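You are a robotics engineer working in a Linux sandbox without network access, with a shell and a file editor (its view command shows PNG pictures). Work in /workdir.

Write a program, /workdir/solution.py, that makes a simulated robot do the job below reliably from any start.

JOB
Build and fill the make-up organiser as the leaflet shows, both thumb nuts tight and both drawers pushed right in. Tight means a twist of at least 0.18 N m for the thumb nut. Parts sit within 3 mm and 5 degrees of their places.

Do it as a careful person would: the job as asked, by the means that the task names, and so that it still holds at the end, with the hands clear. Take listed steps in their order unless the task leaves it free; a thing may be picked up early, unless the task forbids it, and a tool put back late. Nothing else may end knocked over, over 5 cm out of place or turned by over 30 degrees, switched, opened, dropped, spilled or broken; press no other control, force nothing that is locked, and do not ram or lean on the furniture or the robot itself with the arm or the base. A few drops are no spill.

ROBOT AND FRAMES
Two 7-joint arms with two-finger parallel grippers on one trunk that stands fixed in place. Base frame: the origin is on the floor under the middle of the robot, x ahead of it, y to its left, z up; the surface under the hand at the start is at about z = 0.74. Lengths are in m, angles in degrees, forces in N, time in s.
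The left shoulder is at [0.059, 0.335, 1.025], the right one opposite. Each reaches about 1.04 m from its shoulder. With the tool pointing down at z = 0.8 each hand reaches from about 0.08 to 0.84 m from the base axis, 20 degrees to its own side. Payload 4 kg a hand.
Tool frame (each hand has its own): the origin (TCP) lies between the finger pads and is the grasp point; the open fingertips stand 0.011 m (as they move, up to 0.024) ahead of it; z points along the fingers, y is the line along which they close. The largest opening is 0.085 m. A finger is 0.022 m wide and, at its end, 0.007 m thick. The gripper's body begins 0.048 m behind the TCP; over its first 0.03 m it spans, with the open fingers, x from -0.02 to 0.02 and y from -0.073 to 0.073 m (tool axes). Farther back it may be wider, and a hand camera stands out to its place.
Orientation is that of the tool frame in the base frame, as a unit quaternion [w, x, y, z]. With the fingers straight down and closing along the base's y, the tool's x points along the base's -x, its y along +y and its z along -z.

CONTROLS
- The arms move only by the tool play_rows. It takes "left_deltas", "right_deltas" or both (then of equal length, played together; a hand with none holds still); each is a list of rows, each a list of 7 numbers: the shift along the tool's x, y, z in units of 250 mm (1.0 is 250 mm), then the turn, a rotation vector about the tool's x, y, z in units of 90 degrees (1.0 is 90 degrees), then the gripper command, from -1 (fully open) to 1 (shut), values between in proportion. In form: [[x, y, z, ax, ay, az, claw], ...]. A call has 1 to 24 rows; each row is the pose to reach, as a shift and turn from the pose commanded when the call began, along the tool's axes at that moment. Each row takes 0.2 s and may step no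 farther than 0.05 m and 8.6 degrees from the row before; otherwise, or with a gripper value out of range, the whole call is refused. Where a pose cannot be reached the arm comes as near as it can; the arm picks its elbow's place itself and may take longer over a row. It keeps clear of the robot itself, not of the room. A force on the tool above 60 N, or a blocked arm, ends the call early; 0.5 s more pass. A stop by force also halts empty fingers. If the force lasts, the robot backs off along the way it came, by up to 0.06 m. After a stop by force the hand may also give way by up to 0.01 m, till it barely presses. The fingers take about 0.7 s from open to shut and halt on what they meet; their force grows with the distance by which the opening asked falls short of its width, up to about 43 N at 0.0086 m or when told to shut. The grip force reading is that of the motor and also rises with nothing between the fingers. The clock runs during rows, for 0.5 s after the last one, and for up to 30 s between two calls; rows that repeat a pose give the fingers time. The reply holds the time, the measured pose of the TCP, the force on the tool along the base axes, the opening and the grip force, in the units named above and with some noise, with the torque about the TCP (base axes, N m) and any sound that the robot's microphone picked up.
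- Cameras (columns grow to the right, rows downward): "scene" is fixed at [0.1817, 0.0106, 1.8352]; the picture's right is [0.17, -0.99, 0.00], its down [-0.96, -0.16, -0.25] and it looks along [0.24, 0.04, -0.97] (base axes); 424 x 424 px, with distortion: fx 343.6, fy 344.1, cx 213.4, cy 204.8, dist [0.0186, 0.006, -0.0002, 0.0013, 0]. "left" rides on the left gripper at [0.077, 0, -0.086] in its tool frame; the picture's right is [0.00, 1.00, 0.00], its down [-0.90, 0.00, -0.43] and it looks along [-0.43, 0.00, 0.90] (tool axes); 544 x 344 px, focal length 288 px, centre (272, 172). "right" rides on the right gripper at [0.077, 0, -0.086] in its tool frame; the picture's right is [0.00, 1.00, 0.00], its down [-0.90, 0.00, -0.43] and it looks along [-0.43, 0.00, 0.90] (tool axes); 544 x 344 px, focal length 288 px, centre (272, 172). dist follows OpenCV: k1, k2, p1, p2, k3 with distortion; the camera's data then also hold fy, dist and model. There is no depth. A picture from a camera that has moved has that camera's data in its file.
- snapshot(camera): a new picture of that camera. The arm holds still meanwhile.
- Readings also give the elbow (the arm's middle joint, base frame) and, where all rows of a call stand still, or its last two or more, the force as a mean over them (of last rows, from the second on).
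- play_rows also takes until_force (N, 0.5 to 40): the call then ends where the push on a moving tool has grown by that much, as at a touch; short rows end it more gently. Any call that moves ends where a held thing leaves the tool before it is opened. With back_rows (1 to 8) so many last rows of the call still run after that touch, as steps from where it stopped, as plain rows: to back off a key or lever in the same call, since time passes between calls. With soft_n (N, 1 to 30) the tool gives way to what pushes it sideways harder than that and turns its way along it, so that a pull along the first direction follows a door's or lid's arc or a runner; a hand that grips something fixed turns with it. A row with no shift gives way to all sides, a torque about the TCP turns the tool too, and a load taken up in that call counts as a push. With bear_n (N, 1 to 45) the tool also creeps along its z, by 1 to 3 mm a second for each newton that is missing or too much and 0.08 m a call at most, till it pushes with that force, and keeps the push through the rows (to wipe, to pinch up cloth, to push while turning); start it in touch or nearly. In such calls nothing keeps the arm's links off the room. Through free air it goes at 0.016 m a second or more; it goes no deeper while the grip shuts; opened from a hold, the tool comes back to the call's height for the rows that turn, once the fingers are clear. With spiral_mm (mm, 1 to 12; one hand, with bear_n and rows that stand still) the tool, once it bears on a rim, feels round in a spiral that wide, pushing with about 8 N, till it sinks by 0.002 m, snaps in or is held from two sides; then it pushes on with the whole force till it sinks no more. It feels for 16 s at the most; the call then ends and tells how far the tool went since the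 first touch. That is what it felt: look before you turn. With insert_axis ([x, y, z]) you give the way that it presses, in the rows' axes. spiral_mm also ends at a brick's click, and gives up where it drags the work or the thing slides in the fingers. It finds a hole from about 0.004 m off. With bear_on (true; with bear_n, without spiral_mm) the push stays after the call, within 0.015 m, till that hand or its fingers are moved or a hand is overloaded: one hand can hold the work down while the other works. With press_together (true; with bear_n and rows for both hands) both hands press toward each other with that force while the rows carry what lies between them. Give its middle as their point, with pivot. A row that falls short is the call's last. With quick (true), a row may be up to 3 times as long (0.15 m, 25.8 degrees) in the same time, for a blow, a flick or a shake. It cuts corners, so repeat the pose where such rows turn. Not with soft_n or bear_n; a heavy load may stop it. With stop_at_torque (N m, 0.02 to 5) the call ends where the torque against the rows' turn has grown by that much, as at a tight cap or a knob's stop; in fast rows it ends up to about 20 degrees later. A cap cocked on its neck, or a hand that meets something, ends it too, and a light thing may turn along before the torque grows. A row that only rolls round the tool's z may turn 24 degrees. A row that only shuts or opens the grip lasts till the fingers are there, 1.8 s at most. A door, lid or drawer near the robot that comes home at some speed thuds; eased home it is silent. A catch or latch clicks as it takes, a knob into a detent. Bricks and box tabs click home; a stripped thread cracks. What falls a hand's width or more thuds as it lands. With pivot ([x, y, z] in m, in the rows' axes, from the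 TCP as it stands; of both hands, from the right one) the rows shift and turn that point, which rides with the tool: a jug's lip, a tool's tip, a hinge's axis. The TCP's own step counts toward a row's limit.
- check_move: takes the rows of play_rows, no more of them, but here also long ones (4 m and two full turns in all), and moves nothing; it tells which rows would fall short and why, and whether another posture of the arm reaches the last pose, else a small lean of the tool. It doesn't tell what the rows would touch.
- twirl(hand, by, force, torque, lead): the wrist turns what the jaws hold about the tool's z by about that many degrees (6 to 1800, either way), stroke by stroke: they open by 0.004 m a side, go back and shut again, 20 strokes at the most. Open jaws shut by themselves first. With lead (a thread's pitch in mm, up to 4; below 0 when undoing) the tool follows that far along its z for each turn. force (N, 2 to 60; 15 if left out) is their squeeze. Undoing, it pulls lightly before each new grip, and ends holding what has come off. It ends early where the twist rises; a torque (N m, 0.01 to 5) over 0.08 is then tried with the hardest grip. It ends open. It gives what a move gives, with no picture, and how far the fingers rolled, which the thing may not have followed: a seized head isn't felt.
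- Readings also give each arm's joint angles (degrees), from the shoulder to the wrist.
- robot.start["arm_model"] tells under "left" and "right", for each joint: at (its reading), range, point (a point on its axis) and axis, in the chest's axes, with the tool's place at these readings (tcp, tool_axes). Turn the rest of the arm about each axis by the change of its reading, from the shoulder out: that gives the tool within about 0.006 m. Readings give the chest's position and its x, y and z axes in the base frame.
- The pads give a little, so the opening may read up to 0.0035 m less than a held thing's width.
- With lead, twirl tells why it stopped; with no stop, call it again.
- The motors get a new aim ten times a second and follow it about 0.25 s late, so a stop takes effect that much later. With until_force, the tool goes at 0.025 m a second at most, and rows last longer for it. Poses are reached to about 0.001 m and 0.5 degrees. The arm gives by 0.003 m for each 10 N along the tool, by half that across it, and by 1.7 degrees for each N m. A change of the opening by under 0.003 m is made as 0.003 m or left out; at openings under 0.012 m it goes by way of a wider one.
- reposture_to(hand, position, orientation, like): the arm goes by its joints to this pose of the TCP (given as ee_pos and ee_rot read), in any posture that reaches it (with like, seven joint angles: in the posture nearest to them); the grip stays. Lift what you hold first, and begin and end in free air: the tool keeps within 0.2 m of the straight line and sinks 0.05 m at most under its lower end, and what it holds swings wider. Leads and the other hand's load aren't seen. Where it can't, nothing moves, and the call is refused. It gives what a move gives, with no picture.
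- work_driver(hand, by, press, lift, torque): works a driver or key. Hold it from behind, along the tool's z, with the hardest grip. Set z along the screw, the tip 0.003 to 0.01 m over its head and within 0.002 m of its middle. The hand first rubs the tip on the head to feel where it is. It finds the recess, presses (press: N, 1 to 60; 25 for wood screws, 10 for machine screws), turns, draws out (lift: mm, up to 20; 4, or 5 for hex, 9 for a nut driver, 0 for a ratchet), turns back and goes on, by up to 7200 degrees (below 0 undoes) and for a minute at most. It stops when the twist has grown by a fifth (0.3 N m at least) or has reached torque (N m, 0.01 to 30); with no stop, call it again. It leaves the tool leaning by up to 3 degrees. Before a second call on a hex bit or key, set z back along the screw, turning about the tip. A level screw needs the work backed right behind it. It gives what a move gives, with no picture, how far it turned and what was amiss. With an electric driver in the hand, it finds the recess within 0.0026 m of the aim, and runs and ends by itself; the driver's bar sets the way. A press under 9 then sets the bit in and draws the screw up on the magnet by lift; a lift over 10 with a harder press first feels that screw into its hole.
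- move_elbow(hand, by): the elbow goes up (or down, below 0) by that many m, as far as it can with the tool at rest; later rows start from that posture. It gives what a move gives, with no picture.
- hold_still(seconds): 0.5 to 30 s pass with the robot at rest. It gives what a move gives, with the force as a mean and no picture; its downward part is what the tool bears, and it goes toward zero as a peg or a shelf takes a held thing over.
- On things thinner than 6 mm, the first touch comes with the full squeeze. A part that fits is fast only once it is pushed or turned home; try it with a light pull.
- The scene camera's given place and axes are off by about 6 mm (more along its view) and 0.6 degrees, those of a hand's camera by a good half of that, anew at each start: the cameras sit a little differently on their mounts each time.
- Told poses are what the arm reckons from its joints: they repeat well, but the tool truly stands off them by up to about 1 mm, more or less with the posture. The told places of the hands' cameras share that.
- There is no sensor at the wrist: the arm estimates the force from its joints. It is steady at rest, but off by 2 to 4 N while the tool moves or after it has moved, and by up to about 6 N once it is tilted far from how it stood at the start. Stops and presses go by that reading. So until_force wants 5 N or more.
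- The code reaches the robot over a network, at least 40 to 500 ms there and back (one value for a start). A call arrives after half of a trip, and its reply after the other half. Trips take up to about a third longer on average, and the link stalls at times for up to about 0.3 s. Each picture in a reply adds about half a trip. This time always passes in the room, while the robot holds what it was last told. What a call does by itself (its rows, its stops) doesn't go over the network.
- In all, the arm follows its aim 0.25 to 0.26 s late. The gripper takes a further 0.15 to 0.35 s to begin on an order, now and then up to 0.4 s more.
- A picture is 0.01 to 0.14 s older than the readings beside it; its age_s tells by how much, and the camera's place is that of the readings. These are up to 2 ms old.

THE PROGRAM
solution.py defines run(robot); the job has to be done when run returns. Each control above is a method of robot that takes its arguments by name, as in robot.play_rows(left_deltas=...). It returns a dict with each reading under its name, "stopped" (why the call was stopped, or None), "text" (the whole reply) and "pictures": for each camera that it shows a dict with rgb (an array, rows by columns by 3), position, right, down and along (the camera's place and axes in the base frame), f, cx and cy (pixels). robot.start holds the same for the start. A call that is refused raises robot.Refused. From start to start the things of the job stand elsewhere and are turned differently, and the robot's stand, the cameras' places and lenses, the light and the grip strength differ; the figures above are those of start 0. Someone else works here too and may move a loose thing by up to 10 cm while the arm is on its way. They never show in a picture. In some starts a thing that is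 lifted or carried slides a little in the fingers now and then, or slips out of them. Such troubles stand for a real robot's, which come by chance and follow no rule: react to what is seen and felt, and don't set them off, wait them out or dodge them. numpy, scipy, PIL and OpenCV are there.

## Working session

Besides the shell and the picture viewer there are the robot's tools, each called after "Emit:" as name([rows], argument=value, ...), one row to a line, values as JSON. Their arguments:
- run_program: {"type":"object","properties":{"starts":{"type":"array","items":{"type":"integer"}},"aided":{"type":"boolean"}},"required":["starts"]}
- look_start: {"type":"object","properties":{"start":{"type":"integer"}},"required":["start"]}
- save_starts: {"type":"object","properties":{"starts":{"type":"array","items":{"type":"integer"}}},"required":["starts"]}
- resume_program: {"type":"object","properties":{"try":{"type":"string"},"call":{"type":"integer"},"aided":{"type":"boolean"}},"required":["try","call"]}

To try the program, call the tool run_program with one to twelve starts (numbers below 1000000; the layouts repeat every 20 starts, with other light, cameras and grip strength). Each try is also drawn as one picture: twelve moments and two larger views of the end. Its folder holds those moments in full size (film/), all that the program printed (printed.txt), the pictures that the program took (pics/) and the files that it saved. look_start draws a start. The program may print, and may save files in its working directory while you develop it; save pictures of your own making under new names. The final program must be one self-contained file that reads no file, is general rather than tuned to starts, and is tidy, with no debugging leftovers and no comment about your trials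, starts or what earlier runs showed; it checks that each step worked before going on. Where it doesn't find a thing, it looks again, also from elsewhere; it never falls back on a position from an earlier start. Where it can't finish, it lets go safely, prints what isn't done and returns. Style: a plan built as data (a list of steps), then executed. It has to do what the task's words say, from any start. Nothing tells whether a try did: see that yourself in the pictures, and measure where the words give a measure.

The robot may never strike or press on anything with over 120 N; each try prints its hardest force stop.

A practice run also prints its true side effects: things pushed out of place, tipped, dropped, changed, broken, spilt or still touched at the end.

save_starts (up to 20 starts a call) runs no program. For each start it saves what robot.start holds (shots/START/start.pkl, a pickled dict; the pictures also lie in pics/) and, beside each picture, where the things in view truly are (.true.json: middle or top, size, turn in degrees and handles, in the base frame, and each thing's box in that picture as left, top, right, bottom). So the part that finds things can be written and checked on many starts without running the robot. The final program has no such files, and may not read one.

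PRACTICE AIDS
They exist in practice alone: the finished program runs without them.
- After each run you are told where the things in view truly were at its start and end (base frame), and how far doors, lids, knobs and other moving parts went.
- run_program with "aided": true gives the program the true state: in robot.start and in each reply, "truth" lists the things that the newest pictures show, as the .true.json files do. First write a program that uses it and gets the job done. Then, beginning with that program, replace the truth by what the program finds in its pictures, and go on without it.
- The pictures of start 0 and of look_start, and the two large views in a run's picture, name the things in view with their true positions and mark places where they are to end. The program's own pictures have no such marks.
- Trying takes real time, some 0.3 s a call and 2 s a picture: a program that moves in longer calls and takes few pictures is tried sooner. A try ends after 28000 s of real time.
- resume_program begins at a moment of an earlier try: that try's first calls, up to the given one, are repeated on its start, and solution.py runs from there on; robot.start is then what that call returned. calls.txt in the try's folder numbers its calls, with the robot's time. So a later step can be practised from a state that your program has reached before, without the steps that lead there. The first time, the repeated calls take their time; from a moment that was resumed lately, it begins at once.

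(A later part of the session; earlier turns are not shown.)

```bash
cd /workdir; cat src/h_plan.py; cat src/z_main.py
```

```text
# ---------------------------------------------------------------- planning moves

ROOMY = 0.025
BACK = 0.05
LIFT = np.array([0 * UP, 0.03 * UP])
TRUNK = Shape([[(-300, 150), (-450, 450), (0, 1150)]])
TABLE_TOP = Shape([[(0, 1500), (-1500, 1500), (-700, 0)]])


class Berth(NamedTuple):
    """A pose for a part, and the shifts that lead from there out into free air."""
    pose: np.ndarray
    way: np.ndarray

    def shifts(self):
        return np.vstack([self.way[:1]] + [np.linspace(a, b, 3)[1:] for a, b in zip(self.way, self.way[1:])])


class Meeting(NamedTuple):
    """A pose in the air at which the other hand takes a part over, and its grip."""
    pose: np.ndarray
    grip: Grip


@lru_cache(None)
def limb_shape(length):
    return Shape([[span(0, 100), span(0, 100), (-length / MM - 30, 50)]])


def other_hand(hand):
    return HANDS[1 - HANDS.index(hand)]


def cheapest(costs, count):
    """The indices of the least finite costs."""
    order = np.argsort(costs, axis=None, kind="stable")[:count]
    return [np.unravel_index(index, costs.shape) for index in order if np.isfinite(costs.flat[index])]


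class Planner:
    """Tells which poses and ways are free, from the things known and the arms' build."""

    def __init__(self, start, things):
        self.things = things
        self.arms = {hand: Kinematics(start, hand) for hand in HANDS}
        self.ignored, self.failed_grips = [], []
        self.area = None

    def obstacles(self, moving=None):
        return [(thing.shape, thing.placed()) for thing in self.things
                if thing.holder not in HANDS and thing is not moving and thing not in self.ignored]

    def clearance(self, shape, poses, obstacles):
        gaps = np.full(len(poses), 0.04)
        for other, pose in obstacles + [(TABLE_TOP, shift(z=TABLE)), (TRUNK, np.eye(4))]:
            gaps = np.minimum(gaps, separation(shape, poses, other, pose))
        return gaps

    def room(self, hand, tools):
        """The least room of the joints (degrees) at each of the poses, whatever the stack's shape."""
        arm = self.arms[hand]
        return arm.room(arm.solve(tools.reshape(-1, 4, 4))).reshape(tools.shape[:-2])

    def limbs(self, hand, tools):
        """The forearm's and the upper arm's shapes and poses."""
        arm = self.arms[hand]
        elbows, wrists = arm.bones(arm.solve(tools))
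        limbs = []
        for start, end, length in ((elbows, wrists, arm.fore), (arm.shoulder, elbows, arm.upper)):
            along = unit(end - start)
            across = unit(np.cross(along, (0.01, 0.02, 1)))
            poses = np.tile(np.eye(4), (len(tools), 1, 1))
            poses[:, :3, :3], poses[:, :3, 3] = np.stack([across, np.cross(along, across), along], 2), end
            limbs.append((limb_shape(length), poses))
        return limbs

    def hand_clearance(self, hand, tools, opening, obstacles):
        """How far the gripper and the forearm stay from everything at each of these poses."""
        gaps = self.clearance(gripper_shape(opening), tools, obstacles)
        forearm, poses = self.limbs(hand, tools)[0]
        for other, pose in obstacles:
            gaps = np.minimum(gaps, separation(forearm, poses, other, pose))
        return gaps

    def arm_clearance(self, hand, tools, load, other):
        """How far an arm and its load stay from the other arm, which is given as (tool pose, load)."""
        def bodies(name, poses, held):
            return (self.limbs(name, poses) + [(gripper_shape(60), poses)]
                    + ([(held.shape, poses @ held.pose)] if held else []))
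        theirs = bodies(other_hand(hand), other[0][None], other[1])
        return np.min([separation(shape, poses, their, pose[0], 0.1)
                       for shape, poses in bodies(hand, tools, load) for their, pose in theirs], 0)

    def is_blocked(self, thing, berth):
        """Whether another loose part lies in a thing's way to its berth."""
        poses = np.array([moved(berth.pose, step) for step in berth.shifts()])
        return any(separation(thing.shape, poses, other.shape, other.pose).min() < 0 for other in self.things
                   if other.holder is None and other.kind in PARTS and other not in [thing] + self.ignored)

    def rate(self, hand, thing, grips, berth):
        """The cost of each grip on a part that comes to a berth or leaves it; inf where it can't be done."""
        tools = berth.pose @ np.array([grip.pose for grip in grips])
        carried = np.stack([moved(tools, step) for step in berth.shifts()], 1)
        emptied = np.stack([carried[:, 0] @ shift(z=-back) for back in (0, BACK / 2, BACK)], 1)
        room = self.room(hand, np.concatenate([carried, emptied], 1)).min(1)
        gaps, obstacles = np.where((room > 0) & (tools[:, 2, 2] < -0.25), 0.04, -1), self.obstacles(thing)
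        for stack, sizes in ((emptied, [grip.opening for grip in grips]), (carried, [grip.width for grip in grips])):
            for size in set(sizes):
                some = (gaps > 0.0012) & (np.array(sizes) == size)
                if some.any():
                    least = self.hand_clearance(hand, stack[some].reshape(-1, 4, 4), size, obstacles)
                    gaps[some] = np.minimum(gaps[some], least.reshape(some.sum(), -1).min(1))
        costs = (np.array([grip.cost for grip in grips]) / 2 + 3 * (1 + tools[:, 2, 2])
                 - 1.5 * self.arms[hand].sign * tools[:, 1, 3]
                 + 1.5 * np.exp(-np.maximum(room, 0) / 10) + np.exp(-np.maximum(gaps, 0) / 0.004))
        for failed in [berth.pose @ grip.pose for other, grip in self.failed_grips if other is thing]:
            costs += np.linalg.norm((tools - failed)[:, :3] @ (0.04, 0, -0.06, 1), axis=1) < 0.018
        return np.where(gaps > 0.0012, costs, np.inf)

    def rate_takings(self, hand, thing, grips):
        """The costs of picking a part up; they are higher where other things hide a small part from the hand's camera."""
        pose = thing.placed()
        cameras = pose @ np.array([grip.pose for grip in grips]) @ shift(z=-BACK) @ CAMERA_MOUNT
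        blind = hidden(cameras[:, :3, 3], apply(pose, thing.shape.middle), [(*pair, 0.005) for pair in self.obstacles(thing)])
        return self.rate(hand, thing, grips, Berth(pose, LIFT)) + 1.5 * blind * (thing.kind in STANDERS)

    def rate_seatings(self, hand, thing, grips, berth):
        """Costs by symmetry of the part (rows) and grip (columns). A nut is turned, so the tool must stand upright on it."""
        turns = symmetries(thing.kind)
        apt = [index for index, grip in enumerate(grips) if grip.firm and (thing.kind != "nut" or grip.pose[2, 2] < -0.985)]
        costs = np.full((len(turns), len(grips)), np.inf)
        if apt and not self.is_blocked(thing, berth):
            turned = [grips[index]._replace(pose=symmetry @ grips[index].pose) for symmetry in turns for index in apt]
            costs[:, apt] = self.rate(hand, thing, turned, berth).reshape(len(turns), -1)
        return costs

    def route(self, hand, start, spin, goal, opening, load=None, other=None, moving=None, effort=0):
        """Rows that lead from one tool pose to another through free air, or None.

        The hand leaves and arrives along straight lines; between those its joints move evenly.
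        Where that finds no roomy way, up to `effort` ways that bulge out at random are tried.
        """
        arm, obstacles = self.arms[hand], self.obstacles(moving)

        def room_unspun(tools):
            return arm.room(arm.solve(tools) * (1, 1, 1, 1, 1, 0))

        def clearance(tools):
            gaps = self.hand_clearance(hand, tools, opening, obstacles)
            if load:
                gaps = np.minimum(gaps, self.clearance(load.shape, tools @ load.pose, obstacles))
            if other:
                gaps = np.minimum(gaps, self.arm_clearance(hand, tools, load, other) * 0.5)
            return gaps

        def lowness(pose):
            """A cost for crossing the table so low that a thing that was moved meanwhile could be in the way."""
            lowest = apply(pose @ load.pose, load.shape.corners)[:, 2].min() if load else np.inf
            crossing = np.linalg.norm((goal - start)[:2, 3]) > 0.1
            return 0.2 * (crossing and min(lowest, pose[2, 3] - 0.025) < TABLE + 0.105)

        def exits(pose):
            inward = unit((arm.shoulder - pose[:3, 3]) * (1, 1, 0))
            least = min(clearance(pose[None])[0] - 0.0005, 0.008)
            found = [(lowness(pose), np.zeros((0, 4, 4)), pose)] if least >= 0.008 else []
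            back, slant = -pose[:3, 2], unit(UP + inward)
            for first, second in ((UP, UP), (back, UP), (UP, slant), (unit(2 * UP + inward),) * 2, (back, slant),
                                  (unit(UP + 2 * inward), slant), (back, back), (unit(2 * UP - inward),) * 2):
                line = moved([pose] * 11, np.cumsum([0.02 * first] * 3 + [0.03 * second] * 8, 0))
                gaps = clearance(line)
                good = np.cumprod((gaps >= least) & (room_unspun(line) > min(room_unspun(pose[None])[0], -3)))
                found += [(0.03 * index + 0.001 * len(found) + lowness(line[index]), line[:index + 1], line[index])
                          for index in (1, 2, 4, 6, 8, 10) if good[index] and gaps[index] > 0.012]
            return found

        if room_unspun(goal[None])[0] < -5:
            return None
        pairs = sorted(product(exits(start), exits(goal)), key=lambda pair: pair[0][0] + pair[1][0])
        random, best = np.random.default_rng(0), (0.008, None)
        courses = [(pair, np.zeros(6)) for pair in pairs[:6] + pairs[6::max(len(pairs) // 30, 1)] + pairs[-3:]]
        courses += [(pairs[random.integers(len(pairs))], random.normal(0, (10, 8, 8, 15, 10, 30)) * index / effort * 2)
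                    for index in range(effort if pairs else 0)]
        for ((_, out, first), (_, back, last)), bulge in courses:
            ends = arm.solve(np.array([first, last]))
            ends[0, 5] = spin + wrap(ends[0, 5] - spin)

            def joints(shares):
                return ends[0] + np.outer(shares, ends[1] - ends[0]) + np.outer(np.sin(np.pi * shares), bulge)

            if bulge.any() and best[0] > 0.016:
                break
            if arm.room(joints(np.linspace(0, 1, 9))).min() < min(arm.room(ends).min() - 1, 5):
                continue
            fine = arm.forward(joints(np.linspace(0, 1, 40)))
            steps = np.maximum(np.linalg.norm(np.diff(fine[:, :3, 3], axis=0), axis=1) / 0.04,
                               Rotation.from_matrix((inv(fine[:-1]) @ fine[1:])[:, :3, :3]).magnitude() / np.radians(7.2))
            travel = np.r_[0, np.cumsum(steps)]
            shares = np.interp(np.linspace(0, travel[-1], 2 * int(travel[-1]) + 3), travel, np.linspace(0, 1, 40))
            middle = arm.forward(joints(shares))
            gaps = clearance(middle)
            away = np.linalg.norm(middle[:, None, :3, 3] - middle[[0, -1], :3, 3], axis=2)
            least = (gaps + np.maximum(ROOMY + 0.002 - gaps[[0, -1]] - 0.3 * away, 0).max(1)).min()
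            if least > best[0] and gaps.min() > 0.006:
                best = (least, np.concatenate([out, middle[2::2], back[-2::-1], [goal]]))
            if best[0] >= ROOMY:
                break
        return best[1]

    def can_carry(self, hand, thing, grip, start, goal):
        """Whether a part can be carried from one pose to another in this grip."""
        start, goal = start @ grip.pose, goal @ grip.pose
        spin = self.arms[hand].solve(start[None])[0, 5]
        return self.route(hand, start, spin, goal, grip.width, Thing(thing.kind, inv(grip.pose)), moving=thing) is not None

    def twist(self, hand, starts, goals):
        """A cost for how far the wrist has to spin between tool poses."""
        spins = [self.arms[hand].solve(poses.reshape(-1, 4, 4))[:, 5].reshape(poses.shape[:-2]) for poses in (starts, goals)]
        return np.abs(spins[1] - spins[0]) / 250

    def seating(self, hand, thing, grip, start, berth):
        """The berth, turned so that a part held in this grip can be brought there from `start`, or None."""
        goals = berth.pose @ np.array(symmetries(thing.kind))
        costs = self.rate_seatings(hand, thing, [grip], berth)[:, 0] + self.twist(hand, start @ grip.pose, goals @ grip.pose)
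        for index, in cheapest(costs, 3):
            if self.can_carry(hand, thing, grip, start, moved(goals[index], berth.way[-1])):
                return Berth(goals[index], berth.way)
        return None

    def good_grips(self, hand, thing, berth, count):
        grips = grips_of(thing.kind)
        return [grips[index] for index, in cheapest(self.rate_seatings(hand, thing, grips, berth).min(0), count)]

    def spot(self, hand, thing, grip, start, takers, shunned=None, stance=np.eye(4)):
        """A free berth on the table for a held part, from which one of the takers (hand, grip) can fetch it."""
        grid = np.array(list(product(np.arange(0.2, 0.8, 0.025), np.arange(-0.6, 0.6, 0.025))))
        grid = grid[[cv2.pointPolygonTest(self.area, (x, y), True) > min(thing.shape.radius / 2, 0.035) for x, y in grid]]
        if shunned is not None:
            grid = grid[np.linalg.norm(grid[:, None] - shunned[:, :2], axis=2).min(1) > 0.16]
        turns = np.array([turn("z", yaw) @ stance for yaw in range(0, 360, 15 if thing.kind in FRAME_PARTS else 30)])
        poses = np.array([shift(x, y, TABLE) @ turns for x, y in grid]).reshape(-1, 4, 4)
        gaps = np.min([separation(thing.shape, poses, *pair) for pair in self.obstacles(thing)], 0)
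        poses, gaps = poses[gaps > 0.012], np.minimum(gaps[gaps > 0.012], 0.04)
        if not len(poses) or not takers:
            return None
        rooms = np.array([self.room(name, poses @ other.pose) for name, other in takers])
        rooms = np.minimum(np.minimum(rooms, self.room(hand, poses @ grip.pose)), 25)
        costs = -rooms / 25 - gaps / 0.03 + np.linalg.norm(poses[:, :3, 3] - start[:3, 3], axis=1)
        costs = np.where(rooms > 3, costs + 0.05 * np.arange(len(takers))[:, None], np.inf)
        for index, in cheapest(costs.min(0), 60):
            berth, (name, other) = Berth(poses[index], LIFT), takers[costs[:, index].argmin()]
            if (np.isfinite(self.rate(hand, thing, [grip], berth) + self.rate(name, thing, [other], berth))[0]
                    and self.can_carry(hand, thing, grip, start, moved(berth.pose, LIFT[-1]))):
                return berth
        return None

    def open_spot(self, hand, thing, grip, start):
        """A free berth at which a held part is laid down as it hangs, within reach of both hands if that can be."""
        hanging = frame(rotation=start[:3, :3]) @ shift(*-thing.shape.middle)
        lowest = min(apply(hanging, thing.shape.surface())[:, 2].min(),
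                     apply(hanging @ grip.pose, gripper_shape(grip.width).surface(0.02))[:, 2].min() - 0.004)
        spots = (self.spot(hand, thing, grip, start, [(taker, grip)], stance=shift(z=-lowest) @ hanging)
                 for taker in (other_hand(hand), hand))
        return next(filter(None, spots), None)

    def meeting(self, hand, thing, grip, start, offered):
        """A meeting at which the other hand takes a held part over in one of the offered grips, or None."""
        taker, obstacles = other_hand(hand), self.obstacles(thing)
        turns = np.concatenate([euler("zx", *np.array(list(product(range(0, 360, 15), (0, 90, -90)))).T),
                                Rotation.random(200, random_state=0).as_matrix()])
        poses = np.array([frame(place, rotation) for rotation in turns
                          for place in product((0.38, 0.48), (-0.1, 0, 0.1), (1.0, 1.08))]) @ shift(*-thing.shape.middle)
        poses = poses[np.min([self.room(hand, poses @ grip.pose @ shift(z=-back)) for back in (0, BACK)], 0) > 5]
        backs = np.array([shift(z=-back) for back in (0, BACK / 2, BACK)])
        apart_by = np.array([min(separation(gripper_shape(other.opening), other.pose @ backs, gripper_shape(grip.opening),
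                                            grip.pose @ back).min() for back in backs) for other in offered])
        shut_by = np.array([separation(gripper_shape(other.width), other.pose[None], gripper_shape(grip.width), grip.pose)[0]
                            for other in offered])
        costs = 0.02 * np.arange(len(offered)) - 50 * np.minimum(apart_by, 0.04) + 3 * ((apart_by < 0.008) | (shut_by < 0.0015))
        costs[(apart_by < 0.005) | (shut_by < -0.001)] = np.inf
        for index, in cheapest(costs, 6) if len(poses) else []:
            given, taken = poses @ grip.pose, poses @ offered[index].pose
            rooms = np.minimum(self.room(hand, given), self.room(taker, taken[:, None] @ backs).min(1))
            costs = np.where(rooms > 5, given[:, 2, 2] + taken[:, 2, 2] - np.minimum(rooms, 25) / 25, np.inf)
            for which, in cheapest(costs, 60):
                limbs = [self.limbs(name, tools[which][None]) for name, tools in ((hand, given), (taker, taken))]
                if (min(separation(*first, second[0], second[1][0], 0.1)[0] for first, second in product(*limbs)) > 0.06
                        and self.hand_clearance(taker, taken[which] @ backs, offered[index].opening, obstacles).min() > 0.03
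                        and self.clearance(thing.shape, poses[which][None], obstacles)[0] > 0.03
                        and self.can_carry(hand, thing, grip, start, poses[which])):
                    return Meeting(poses[which], offered[index])
        return None

    def detour(self, hand, thing, grip, start, offers):
        """Where a held part goes so as to change its grip for one of the offers (hand: grips), or None."""
        if thing.kind in STANDERS:
            berth = self.spot(hand, thing, grip, start, [(name, other) for name in HANDS for other in offers[name][:12]])
            if berth:
                return berth
        return self.meeting(hand, thing, grip, start, offers[other_hand(hand)]) if offers[other_hand(hand)] else None

    def offers(self, thing, berth):
        return {hand: self.good_grips(hand, thing, berth, 80) for hand in HANDS}

    def fetching(self, things, berth):
        """Which hand is to pick up which of the things, and in which grip, for it to get to the berth; or None."""
        grips, goals = grips_of(things[0].kind), berth.pose @ np.array(symmetries(things[0].kind))
        held = np.array([grip.pose for grip in grips])
        takes = np.array([[self.rate_takings(hand, thing, grips) for hand in HANDS] for thing in things])
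        puts = np.array([self.rate_seatings(hand, things[0], grips, berth) for hand in HANDS])
        twists = np.array([[self.twist(hand, thing.placed() @ held, goals[:, None] @ held) for hand in HANDS]
                           for thing in things])
        for which, side, index in cheapest((takes[:, :, None] + puts + twists).min(2), 12):
            thing, hand = things[which], HANDS[side]
            if self.seating(hand, thing, grips[index], moved(thing.placed(), LIFT[-1]), berth):
                return hand, thing, grips[index]
        offers = self.offers(things[0], berth)
        for side in HANDS:
            if things[0].kind not in STANDERS and not offers[other_hand(side)]:
                takes[:, HANDS.index(side)] = np.inf
        candidates = cheapest(takes, 200)
        for which, side, index in candidates[:4] + candidates[4::5] if any(offers.values()) else []:
            thing, hand = things[which], HANDS[side]
            if self.detour(hand, thing, grips[index], moved(thing.placed(), LIFT[-1]), offers):
                return hand, thing, grips[index]
        return None

    def shifting(self, thing):
        """Which hand can at least lift a part and lay it down in the open, and in which grip; or None."""
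        grips = makeshift_grips(thing.kind)
        costs = np.array([self.rate_takings(hand, thing, grips) for hand in HANDS])
        for side, index in cheapest(costs, 40)[::4]:
            if self.open_spot(HANDS[side], thing, grips[index], moved(thing.placed(), LIFT[-1])):
                return HANDS[side], thing, grips[index]
        return None

    def dragging(self, thing):
        """Which hand can press its shut fingers on a part and draw it into the open, from which pose, by which shift; or None."""
        pose, obstacles = thing.placed(), self.obstacles(thing)
        middle, shares = apply(pose, thing.shape.middle), np.linspace(0, 1, 7)[:, None]
        pulls = np.array([rot("z", yaw) @ (length, 0, 0) for length, yaw in product((0.03, 0.06, 0.1), range(0, 360, 30))])
        costs = []
        for pull in pulls:
            gaps = np.array([separation(thing.shape, moved([pose] * 7, shares * pull), *pair) for pair in obstacles])
            outside = max(-cv2.pointPolygonTest(self.area, tuple(middle[:2] + pull[:2]), True), 0)
            free = (gaps.min(1) > np.minimum(gaps[:, 0], 0.003) - 0.001).all()
            costs.append(2 * np.linalg.norm(pull) + 30 * outside + np.exp(-gaps[:, -1] / 0.015).sum() if free else np.inf)
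        azimuth, lean, spin = np.array(list(product(range(0, 360, 10), (1, 15, 30, 45), range(0, 360, 90)))).T
        touches = np.tile(shift(*middle + 0.12 * UP), (len(spin), 1, 1))
        touches[:, :3, :3] = euler("ZYZ", azimuth, 180 - lean, spin)
        touches = touches @ shift(z=-fingertip(0))
        for _ in range(12):
            touches = moved(touches, -np.outer(separation(gripper_shape(0), touches, thing.shape, pose), UP))
        for index, in cheapest(np.array(costs), 12):
            tools = np.stack([moved(touches, step) for step in (BACK * UP, *shares[::2] * pulls[index])], 1)
            gaps = self.clearance(gripper_shape(0), tools.reshape(-1, 4, 4), obstacles).reshape(len(tools), -1).min(1)
            rooms = np.minimum([self.room(hand, tools).min(1) for hand in HANDS], np.minimum(gaps / MM, 20))
            for side, which in cheapest(np.where(rooms > 1.2, lean / 5 - rooms, np.inf), 1):
                return HANDS[side], touches[which], pulls[index]
        return None

    def viewpoints(self, hand, target, distances, tilts, others=()):
        """Free tool poses from which the camera has the target a little above its picture's middle."""
        distance, tilt, azimuth, roll = np.array(list(product(distances, tilts, range(0, 360, 30), range(0, 360, 45)))).T
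        cameras = np.tile(np.eye(4), (len(roll), 1, 1))
        cameras[:, :3, :3] = euler("ZYZ", azimuth, 180 - tilt, roll)
        cameras[:, :3, 3] = target - distance[:, None] * cameras[:, :3, 2]
        tools = cameras @ turn("x", -8) @ inv(CAMERA_MOUNT)
        tools = tools[(self.room(hand, tools) > 10) & (tools[:, 2, 2] < -0.1)]
        if len(tools):
            tools = tools[self.hand_clearance(hand, tools, 85, self.obstacles()) > 0.03]
        for other in others:
            if len(tools):
                tools = tools[self.arm_clearance(hand, tools, None, other) > 0.06]
        return tools


# ---------------------------------------------------------------- the plan

# What stands on the table: kind, colour, and what it carries where (mm).
STOCK = [
    *((kind, None, []) for kind in ("base", "deck", "leaflet")),
    ("panel rack", None, [(kind, (0, y, 8)) for kind, y in zip(("mirror", "divider"), RACKED_PANELS)]),
    ("wall rack", None, [("wall", (x, 2.5, 15)) for x in RACKED_WALLS]),
    *((kind, None, []) for kind in ("cup", "cup", "drawer", "drawer")),
    ("lipstick", "red", []), ("lipstick", "orange", []), ("nut", None, []), ("nut", None, []), ("lipstick", "black", []),
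]


def rising(*heights):
    return tuple((0, 0, height) for height in heights)


PLAN = [
    *(Step(f"wall {number}", "wall", (x, 0, 0), rising(-1, 13), "insert") for number, x in enumerate(WALL_X, 1)),
    Step("mirror panel", "mirror", (0, MIRROR_Y, 0), rising(-1, 43, 80), "insert"),
    Step("divider", "divider", (0, DIVIDER_Y, 0), rising(-1, 43, 80), "insert"),
    Step("deck", "deck", (0, DECK_Y, DECK_Z), ((0, 0, -1), (0, 0, 21), (0, -4, 28), (0, -4, 42)), "lay"),
    *(Step(f"thumb nut {number}", "nut", (x, DECK_Y, DECK_Z + SHEET), rising(0, 16, 30), "thread", "tighten")
      for number, x in enumerate((-STUD_X, STUD_X), 1)),
    *(Step(f"drawer {number}", "drawer", (x, -23.5, 0), ((0, -41.5, 0.6), (0, -69, 0.6), (0, -69, 25)), "slide", "push")
      for number, x in enumerate((-86, 86), 1)),
    *(Step(f"cup {number}", "cup", (x, 30, 0), rising(-1, 81), "insert") for number, x in enumerate((-86, 86), 1)),
    *(Step(f"{colour} lipstick", "lipstick", (x, DECK_Y, -WELL_DEPTH), rising(-1, 58), "insert", colour=colour)
      for colour, x in zip(("red", "orange", "black"), WELL_X)),
]


def run(robot):
    job = Job(robot)
    try:
        job.survey(STOCK)
        job.carry_out(PLAN)
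    except Exception as trouble:
        print(f"Stopped: {trouble}. Not done:", ", ".join(step.name for step in job.left_of(PLAN)))
    job.stand_down()
```

```bash
cd /workdir; cat src/f_find.py
```

```text
# ---------------------------------------------------------------- finding parts on the table

# Ranges of hue (degrees), saturation and brightness, all against the table's grey.
COLOURS = {"pine": ((55, 75), (0.11, 0.40), (1.0, 9)), "oak": ((52, 72), (0.14, 0.42), (0.35, 1.7)),
           "cherry": ((41, 57), (0.12, 0.38), (0.7, 9)), "pink": ((5, 43), (0.07, 0.32), (0.5, 9)),
           "green": ((140, 215), (0.04, 0.4), (0.3, 9)), "purple": ((262, 318), (0.06, 0.5), (0.2, 9)),
           "gold": ((60, 95), (0.15, 0.8), (0.3, 9)), "brass": ((67, 95), (0.27, 0.8), (0.3, 9)),
           "red": ((15, 37), (0.30, 2), (0.5, 9)),
           "orange": ((43, 60), (0.28, 0.8), (0.6, 9)), "white": ((-20, 380), (-1, 0.11), (1.3, 9)),
           "black": ((-20, 380), (-1, 0.2), (-1, 0.72))}
GOLD_END = 0.030
SHADOWY = 0.25


def within(values, limits, softness):
    return np.clip(np.minimum(values - limits[0], limits[1] - values) / softness + 0.5, 0, 1)


def silhouette(view, pose, shape, mask, near=0.02):
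    """Clear the mask where a shape stands in the view."""
    for box in shape.boxes:
        local = apply(inv(view.camera()) @ pose, np.stack(np.meshgrid(*box), -1).reshape(-1, 3))
        ahead, behind = local[local[:, 2] > near], local[local[:, 2] <= near]
        cuts = [a + (b - a) * (a[2] - near) / (a[2] - b[2]) for a in ahead for b in behind]
        if len(ahead):
            corners = np.round(view.pixels(np.vstack([ahead] + cuts))).astype(np.int32)
            cv2.fillConvexPoly(mask, cv2.convexHull(corners), 0)


class Evidence:
    """What a view tells about things that aren't known yet: colours and edges where nothing known stands."""

    def __init__(self, view, known):
        self.view = view
        self.open = np.ones(view.rgb.shape[:2], np.uint8)
        for hand in HANDS:
            silhouette(view, view.tools[hand], view.grippers[hand], self.open)
        for thing in known:
            silhouette(view, thing.placed(view.tools), thing.shape, self.open)
        self.open = cv2.erode(self.open, np.ones((5, 5)), borderValue=0)
        pixels = view.smooth[::4, ::4].reshape(-1, 3) + 1
        level = pixels.mean(1)
        greys = pixels[(np.abs(pixels / level[:, None] - 1).max(1) < 0.2) & (level > 50) & (level < 170)]
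        red, green, blue = np.moveaxis(view.smooth / (np.median(greys, 0) if len(greys) else 95.0), 2, 0)
        across, up = red - green, (red + green - 2 * blue) / np.sqrt(3)
        self.hue = np.degrees(np.arctan2(up, across)) % 360
        self.saturation = np.hypot(across, up) / (red + green + blue + 0.1)
        self.brightness = np.maximum(np.maximum(red, green), blue)
        tone = np.sqrt(view.smooth + 15)
        along_x, along_y = (cv2.Sobel(tone, cv2.CV_32F, *order) / 8 for order in ((1, 0), (0, 1)))
        self.tensor = cv2.GaussianBlur(np.dstack([(along_x ** 2).sum(2), (along_x * along_y).sum(2),
                                                  (along_y ** 2).sum(2)]), (0, 0), 1.0)

    def likeness(self, colour):
        hue, saturation, brightness = COLOURS[colour]
        around = 1
        if colour == "black":
            around = np.where(self.open, np.minimum(self.brightness, 1.2), 0.85).astype(np.float32)
            around = cv2.morphologyEx(around, cv2.MORPH_CLOSE, np.ones((25, 25))) + 0.01
        return (within(self.hue, hue, 6) * within(self.saturation, saturation, 0.04)
                * within(self.brightness / around, brightness, 0.2) * self.open).astype(np.float32)


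def paints(thing, count, random):
    """Points on a thing, and the colour of each."""
    points = thing.shape.surface(0.004)
    if thing.kind == "wall" and thing.holder:
        points = points[points[:, 2] > np.where(points[:, 1] < -0.002, DECK_Z - 1, WALL_TOP - 1) * MM]
    if thing.kind == "leaflet":
        points = points[(points[:, 1] == 0) & (points[:, 2] < 0.12)]
    gold = (thing.kind == "lipstick") & (points[:, 2] < GOLD_END)
    gold |= (thing.kind == "drawer") & (points[:, 1] < -DRAWER[1] / 2 * MM - 0.004)
    chance = np.where(gold, 0.25 / max(gold.sum(), 1), 0.75 / (~gold).sum())
    drawn = random.choice(len(points), count, p=chance / chance.sum())
    return points[drawn], np.where(gold[drawn], "gold", thing.colour)


class Template:
    """A thing and its riders at rest on the table: coloured points, edge points and a ring around them.

    Its places are rows of x, y, yaw, the height of its lowest point, and tilts about x and y (m and radians).
    """

    def __init__(self, thing, riders, rest, random):
        family = [(thing, rest)] + [(rider, rest @ rider.pose) for rider in riders]
        painted = [paints(member, 64 // len(family), random) if member.colour else (np.zeros((0, 3)), [])
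                   for member, _ in family]
        self.points = np.vstack([apply(pose, points) for (_, pose), (points, _) in zip(family, painted)])
        self.colours = np.concatenate([colours for _, colours in painted])
        edges = np.vstack([np.c_[apply(pose, member.shape.points), member.shape.tangents @ pose[:3, :3].T]
                           for member, pose in family])
        edges = edges[random.choice(len(edges), 80)]
        self.edges, self.tangents = edges[:, :3], edges[:, 3:]
        corners = np.vstack([apply(pose, member.shape.surface(0.02)) for member, pose in family])
        self.low, self.high = corners.min(0), corners.max(0)
        low, high = self.low - 0.012, self.high + 0.012
        self.reach = np.linalg.norm(high[:2] - low[:2]) / 2
        self.ring = np.array([(*(low + (high - low) * share)[:2], 0) for t in np.arange(6) / 6
                              for share in ((t, 0, 0), (1, t, 0), (1 - t, 1, 0), (0, 1 - t, 0))])

    def poses(self, places):
        poses = np.tile(np.eye(4), (len(places), 1, 1))
        poses[:, :3, :3] = Rotation.from_euler("zxy", places[:, (2, 4, 5)]).as_matrix()
        lowest = np.minimum(poses[:, 2, :3] * self.low, poses[:, 2, :3] * self.high).sum(1) - self.low[2]
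        poses[:, :3, 3] = np.c_[places[:, :2], TABLE + np.abs(places[:, 3]) - lowest]
        return poses

    def rate(self, places, layers, edges):
        """How well the template fits at each place."""
        poses = self.poses(places)
        sums, weights = np.zeros((3, len(places))), np.zeros((3, len(places)))
        for evidence, likeness in layers:
            view, known = evidence.view, evidence.open.astype(np.float32)
            relative = (inv(view.camera()) @ poses)[:, :3].astype(np.float32)
            origins = relative[:, :, 3]
            near = view.inside(view.pixels(origins), -view.focal * self.reach / np.maximum(origins[:, 2:], 0.05))
            if not near.any():
                continue
            relative = relative[near]

            def seen(points):
                local = relative @ np.c_[points, np.ones(len(points))].T.astype(np.float32)
                return view.pixels(local.transpose(0, 2, 1)).astype(np.float32)

            def read(image, pixels):
                return cv2.remap(image, pixels, None, cv2.INTER_LINEAR)

            inner, ring = seen(self.points), seen(self.ring)
            ring[self.shadowed(-np.einsum("nij,ni->nj", relative[:, :, :3], relative[:, :, 3]))] = -9
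            for colour, image in likeness.items():
                sums[0, near] += read(image, inner[:, self.colours == colour]).sum(1) / len(self.points)
            sums[1, near] += np.max([read(image, ring) * (SHADOWY if colour == "black" else 1)
                                     for colour, image in likeness.items()], 0).mean(1)
            weights[0, near] += read(known, inner).mean(1)
            weights[1, near] += read(known, ring).mean(1)
            if edges:
                at = seen(self.edges)
                dx, dy = np.moveaxis(unit(seen(self.edges + 0.001 * self.tangents) - at), 2, 0)
                xx, xy, yy = np.moveaxis(read(evidence.tensor, at), 2, 0)
                across = xx * dy * dy - 2 * xy * dx * dy + yy * dx * dx
                counted = read(known, at)
                sums[2, near] += (np.maximum(2 * across - xx - yy, 0) / (xx + yy + 0.03) * counted).mean(1)
                weights[2, near] += counted.mean(1)
        colour, spill, edge = sums / (weights + [[0.8], [0.05], [0.4]])
        return (colour - spill) * (0.2 + edge if edges else 1)

    def shadowed(self, eyes):
        """Which of the ring's points the thing itself may hide from each eye."""
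        ray = eyes[:, None, :2] - self.ring[:, :2] + 1e-9
        first, second = ((side[:2] - self.ring[:, :2]) / ray for side in (self.low, self.high))
        enter, leave = np.minimum(first, second).max(2), np.maximum(first, second).min(2)
        return (leave > np.maximum(enter, 0)) & (enter * eyes[:, 2:] < self.high[2])

    def guesses(self, layers, count, tumbled, random):
        """Places at which some point of the template lies on a pixel of its colour."""
        places = []
        for evidence, likeness in layers:
            camera = evidence.view.camera()
            for colour, image in likeness.items():
                blobs = (image > 0.4).astype(np.uint8)
                _, labels, sizes, _ = cv2.connectedComponentsWithStats(blobs)
                rows, columns = np.nonzero(blobs & (sizes[labels, 4] > 8))
                if not len(rows):
                    continue
                chance = sizes[labels[rows, columns], 4] ** -0.6
                drawn = random.choice(len(rows), count // len(layers) // len(likeness), p=chance / chance.sum())
                rays = np.c_[(np.c_[columns, rows][drawn] - evidence.view.centre) / evidence.view.focal, np.ones(len(drawn))]
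                rays = rays @ camera[:3, :3].T
                drafts = random.normal(0, 1, (len(drawn), 6)) * (0, 0, 100, *np.multiply(tumbled, (0.03, 0.9, 0.9)))
                points = np.c_[random.choice(self.points[self.colours == colour], len(drawn)), np.ones(len(drawn))]
                points = np.einsum("nij,nj->ni", self.poses(drafts), points)
                hits = camera[:3, 3] + rays * (points[:, 2:3] - camera[2, 3]) / np.minimum(rays[:, 2:], -0.05)
                places.append(np.c_[hits[:, :2] - points[:, :2], drafts[:, 2:]])
        return np.vstack(places + [np.zeros((0, 6))])

    def search(self, layers, allowed, tumbled, random):
        """The likeliest poses with their ratings, found by scattering ever less around the best so far."""
        places = self.guesses(layers, 40000, tumbled, random)
        places = random.permutation(places[allowed(places)])[:8000]
        if not len(places):
            return []
        scale = np.array([1, 1, 1 / self.reach, 1, 1.5 / self.reach, 1.5 / self.reach])
        stages = 24 if tumbled else 10
        for stage, scatter in enumerate(np.geomspace(0.25 * self.reach, 0.001, stages)):
            ratings, best = self.rate(places, layers, stage >= 0.2 * stages), []
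            ratings[~allowed(places)] = -1
            while len(best) < (40 if stage < 0.4 * stages else 10) and ratings.max() > -1:
                best.append((ratings.max(), places[ratings.argmax()]))
                away = places - best[-1][1]
                away[:, 2] = wrap(away[:, 2], 2 * np.pi)
                ratings[np.linalg.norm(away / scale, axis=1) < 0.004 + 0.2 * self.reach] = -1
            places = np.array([place for _, place in best])
            young = np.repeat(places, 50 if tumbled else 25, 0)
            young += random.normal(0, scatter, young.shape) * scale * (1, 1, 1, tumbled, tumbled, tumbled)
            places = np.vstack([places, places + (0, 0, np.pi, 0, 0, 0), young])
        return [(rating, self.poses(place[None])[0]) for rating, place in best]


def rests_of(kind):
    """The ways in which a thing may stand or lie on the table, its usual one first."""
    turns = {"wall": [("y", 90), ("y", -90)], "mirror": [("x", 90), ("x", -90)], "divider": [("x", 90)],
             "nut": [("x", 0), ("x", 180), ("x", 90)], "lipstick": [("x", 0), ("x", 90)], "cup": [("x", 0), ("x", 90), ("y", 90)],
             "drawer": [("x", 0), ("x", 180), ("x", -90), ("y", 90), ("y", -90)]}.get(kind, [("x", 0)])
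    surfaces = [apply(turn(*each), SHAPES[kind].surface()) for each in turns]
    rests = [shift(*-points.mean(0)[:2], -points[:, 2].min()) @ turn(*each) for each, points in zip(turns, surfaces)]
    return {"base": [at(0, 0, BASE_TOP)], "deck": [at(0, 0, 11)] + rests, "leaflet": [turn("x", -28)]}.get(kind, rests)


def vacant(points, things):
    """Which of these places on the table (x, y) aren't taken by one of the things."""
    free = np.ones(len(points), bool)
    for thing in things:
        local = apply(inv(thing.placed()), np.c_[points, np.full(len(points), TABLE + 0.01)])
        free &= ~((local[:, :2] > thing.shape.low[:2] - 0.006) & (local[:, :2] < thing.shape.high[:2] + 0.006)
                  & (np.abs(local[:, 2:]) < 0.2)).all(1)
    return free


def unlikeliness(thing, others):
    """A penalty for a pose that reaches into the table or into one of the others, or that touches none of them."""
    bodies = [(TABLE_TOP, shift(z=TABLE))] + [(other.shape, other.placed()) for other in others]
    gap = min(separation(thing.shape, thing.pose[None], *body)[0] for body in bodies)
    return np.clip(50 * abs(gap) - 0.15, 0, 0.3)


def locate(thing, riders, rests, views, known, allowed, tumbled=False, seed=0):
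    """Put a thing where the views show it best. Gives how sure that is: colour rating and share of edges.

    A tumbled thing may lie tilted, and on top of others.
    """
    random = np.random.default_rng(seed)
    masks = [other for other in known if not tumbled or other.kind in ("leaflet", "lipstick") or other.colour == thing.colour]
    evidences = [Evidence(view, masks) for view in views]
    colours = {"gold", *(member.colour for member in [thing] + riders)}
    likeness = [{colour: evidence.likeness("brass" if tumbled and colour == "gold" else colour) for colour in colours}
                for evidence in evidences]
    standing = [other for other in known if other.holder is None and not tumbled]
    options = []
    for rest in rests:
        template = Template(thing, riders, rest, random)
        layers = [(evidence, {colour: images[colour] for colour in sorted(set(template.colours))})
                  for evidence, images in zip(evidences, likeness)]
        found = template.search(layers, lambda places: allowed(places) & vacant(places[:, :2], standing), tumbled, random)
        options += [(rating * (1 if rest is rests[0] else 0.8), pose @ rest) for rating, pose in found]
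    options.sort(key=lambda option: -option[0])
    results = [(0.0, 0.0, thing.pose)]
    for rating, pose in options[:6]:
        if rating > 0.5 * options[0][0] > 0:
            thing.holder, thing.pose = None, pose
            freedom = {thing: TUMBLED if tumbled else STANDING}
            share = fit(freedom, views, known + [thing] + riders, (4, 2.5, 1.5), riders=riders)[thing]
            results.append((rating, share - (unlikeliness(thing, known) if tumbled else 0), thing.pose))
    rating, share, thing.pose = max(results, key=lambda result: result[0] * min(result[1], 1 if riders else 0.75) ** 3)
    return rating, share


def discover(thing, riders, views, known, allowed):
    """Search for a thing that stands as usual, anew while the find is a poor one. Tells whether it is a good one."""
    outcomes = []
    for seed in range(6):
        rating, share = locate(thing, riders, rests_of(thing.kind)[:1], views, known, allowed, seed=seed)
        log("found", thing.kind, thing.colour, np.round((rating, share), 2))  #dbg
        if rating > 0.2 and share > 0.55:
            return True
        outcomes.append((rating * share, thing.pose))
    _, thing.pose = max(outcomes, key=lambda outcome: outcome[0])
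    return False


def relocate(thing, riders, last, views, known, allowed):
    """Find a thing that was last known at a pose: there or straight below, else on the table, else on top of others.

    Tells whether it was found.
    """
    scene, rests = known + [thing] + riders, rests_of(thing.kind)
    height = apply(last, thing.shape.corners)[:, 2].min() - TABLE if thing.kind in PARTS else 0
    starts = nearby(last) + [moved(last, -depth * UP) for depth in np.arange(0.003, height + 0.002, 0.003)]
    starts.sort(key=lambda start: -edge_share(thing, start, views, scene, 3))
    share = best_fit(thing, starts[:9], JOLTED if height > 0.003 else SLID, views, scene, riders=riders)
    outcomes = [(share * in_sight(thing, views, scene) - 0.1, thing.pose)]
    log("   below", round(share, 2), md(inv(last) @ thing.pose))  #dbg
    for seed, tumbled in enumerate([False] + [thing.kind in PARTS] * 4):
        if max(share for share, _ in outcomes) < 0.72:
            rating, share = locate(thing, riders, rests, views, known, allowed, tumbled, seed)
            outcomes.append((share * (rating > 0.17 and in_sight(thing, views, scene)) - 0.08 * tumbled, thing.pose))
            log("   located", tumbled, round(rating, 2), round(share, 2), md(thing.pose))  #dbg
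    share, thing.pose = max(outcomes, key=lambda outcome: outcome[0])
    return share > 0.55


def mouth_votes(tub, views, scene):
    """Above 0 where views show a bright rim at a tub's mouth or none at its bottom; below 0 where they show the opposite."""
    (width, depth, height), votes = TUBS[tub.kind], 0
    for view, (level, sign) in product(views, ((height, 1), (0, -1))):
        pose, eye = tub.placed(view.tools), view.camera()[:3, 3]
        rim, inside = (apply(pose, MM * np.vstack([np.linspace(*side, 10) for side in level_loop(
            0, 0, width - 2 * inset, depth - 2 * inset, level, 7 - inset)])) for inset in (1.3, 5.5))
        facing = sign * unit(eye - rim.mean(0)) @ pose[:3, 2]
        shown = view.inside(view.project(rim)) & ~hidden(inside, eye, view.blockers(scene, tub))
        if facing > 0.3 and shown.mean() > 0.4:
            tones = [np.log(sample(view.smooth, view.project(points[shown])).sum(1) + 30) for points in (rim, inside)]
            votes += sign * facing ** 2 * np.clip(8 * np.median(tones[0] - tones[1]) - 1.3, -1, 1)
    return votes


def glass_votes(mirror, views, scene):
    """Above 0 where views show the mirror panel's disc grey in front or pink behind; the glass may mirror pink, too."""
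    votes = 0
    for view in views:
        pose, eye = mirror.placed(view.tools), view.camera()[:3, 3]
        facing = unit(apply(pose, (0, 0, 0.12)) - eye) @ pose[:3, 1]
        disc = apply(pose, MM * np.array(list(product(range(-28, 29, 8), [-4 * np.sign(facing)], range(98, 155, 8)))))
        shown = view.inside(view.project(disc)) & ~hidden(disc, eye, view.blockers(scene, mirror))
        if abs(facing) > 0.25 and shown.mean() > 0.3:
            red, green, blue = sample(view.smooth, view.project(disc[shown])).T
            pinkness = np.median((red + blue - 2 * green) / (red + green + blue + 30))
            votes += facing * np.clip((0.1 - pinkness) / 0.02, -0.5, 2)
    return votes


def face_knob(drawer, views, scene):
    """Turn a drawer's pose half round where views show the gold of its knob at the back rather than in front."""
    votes = 0
    for view, sign in product(views, (1, -1)):
        eye = view.camera()[:3, 3]
        spots = apply(drawer.placed(view.tools) @ at(0, -sign * (DRAWER[1] + KNOB_LENGTH) / 2, KNOB_Z),
                      MM * np.array(list(product((-3, 3), repeat=3))))
        shown = view.inside(view.project(spots)) & ~hidden(spots + 0.014 * unit(eye - spots), eye, view.blockers(scene, drawer))
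        red, green, blue = sample(view.smooth, view.project(spots)).T
        votes += sign * (shown * np.clip(10 * (red - blue) / (red + green + blue + 30) - 1.8, -0.3, 1)).mean()
    log("   knob", round(votes, 1))  #dbg
    if votes < -0.3:
        drawer.pose = drawer.pose @ turn("z", 180)


def edge_votes(thing, views, scene):
    """Grows with the number of a thing's edge points that the views show, and falls with those that they lack."""
    sightings = [sighting for sighting in (Sighting(thing, view, scene) for view in views) if len(sighting.points)]
    for sighting in sightings:
        sighting.search(round(3 * sighting.grain) / 2)
    return sum((1.4 * sighting.hits() - 0.4).sum() for sighting in sightings) / 12


def reversal(thing):
    """The change of pose that leaves a thing's outline as it is, but has it the wrong way round."""
    return turn("z", 180) if thing.kind == "mirror" else shift(z=thing.shape.high[2]) @ turn("y", 180)


def way_round_votes(thing, views, scene):
    """Above 0 where views show a thing the way round that it is taken to be; below -1 where they clearly don't."""
    pose, votes = thing.pose, []
    for start in (pose, pose @ reversal(thing)):
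        best_fit(thing, nearby(start), JOLTED, views, scene)
        votes.append({"mirror": glass_votes, "nut": edge_votes}.get(thing.kind, mouth_votes)(thing, views, scene))
    thing.pose = pose
    log("   way up", thing.kind, len(views), np.round(votes, 1))  #dbg
    return votes[0] - votes[1]
```

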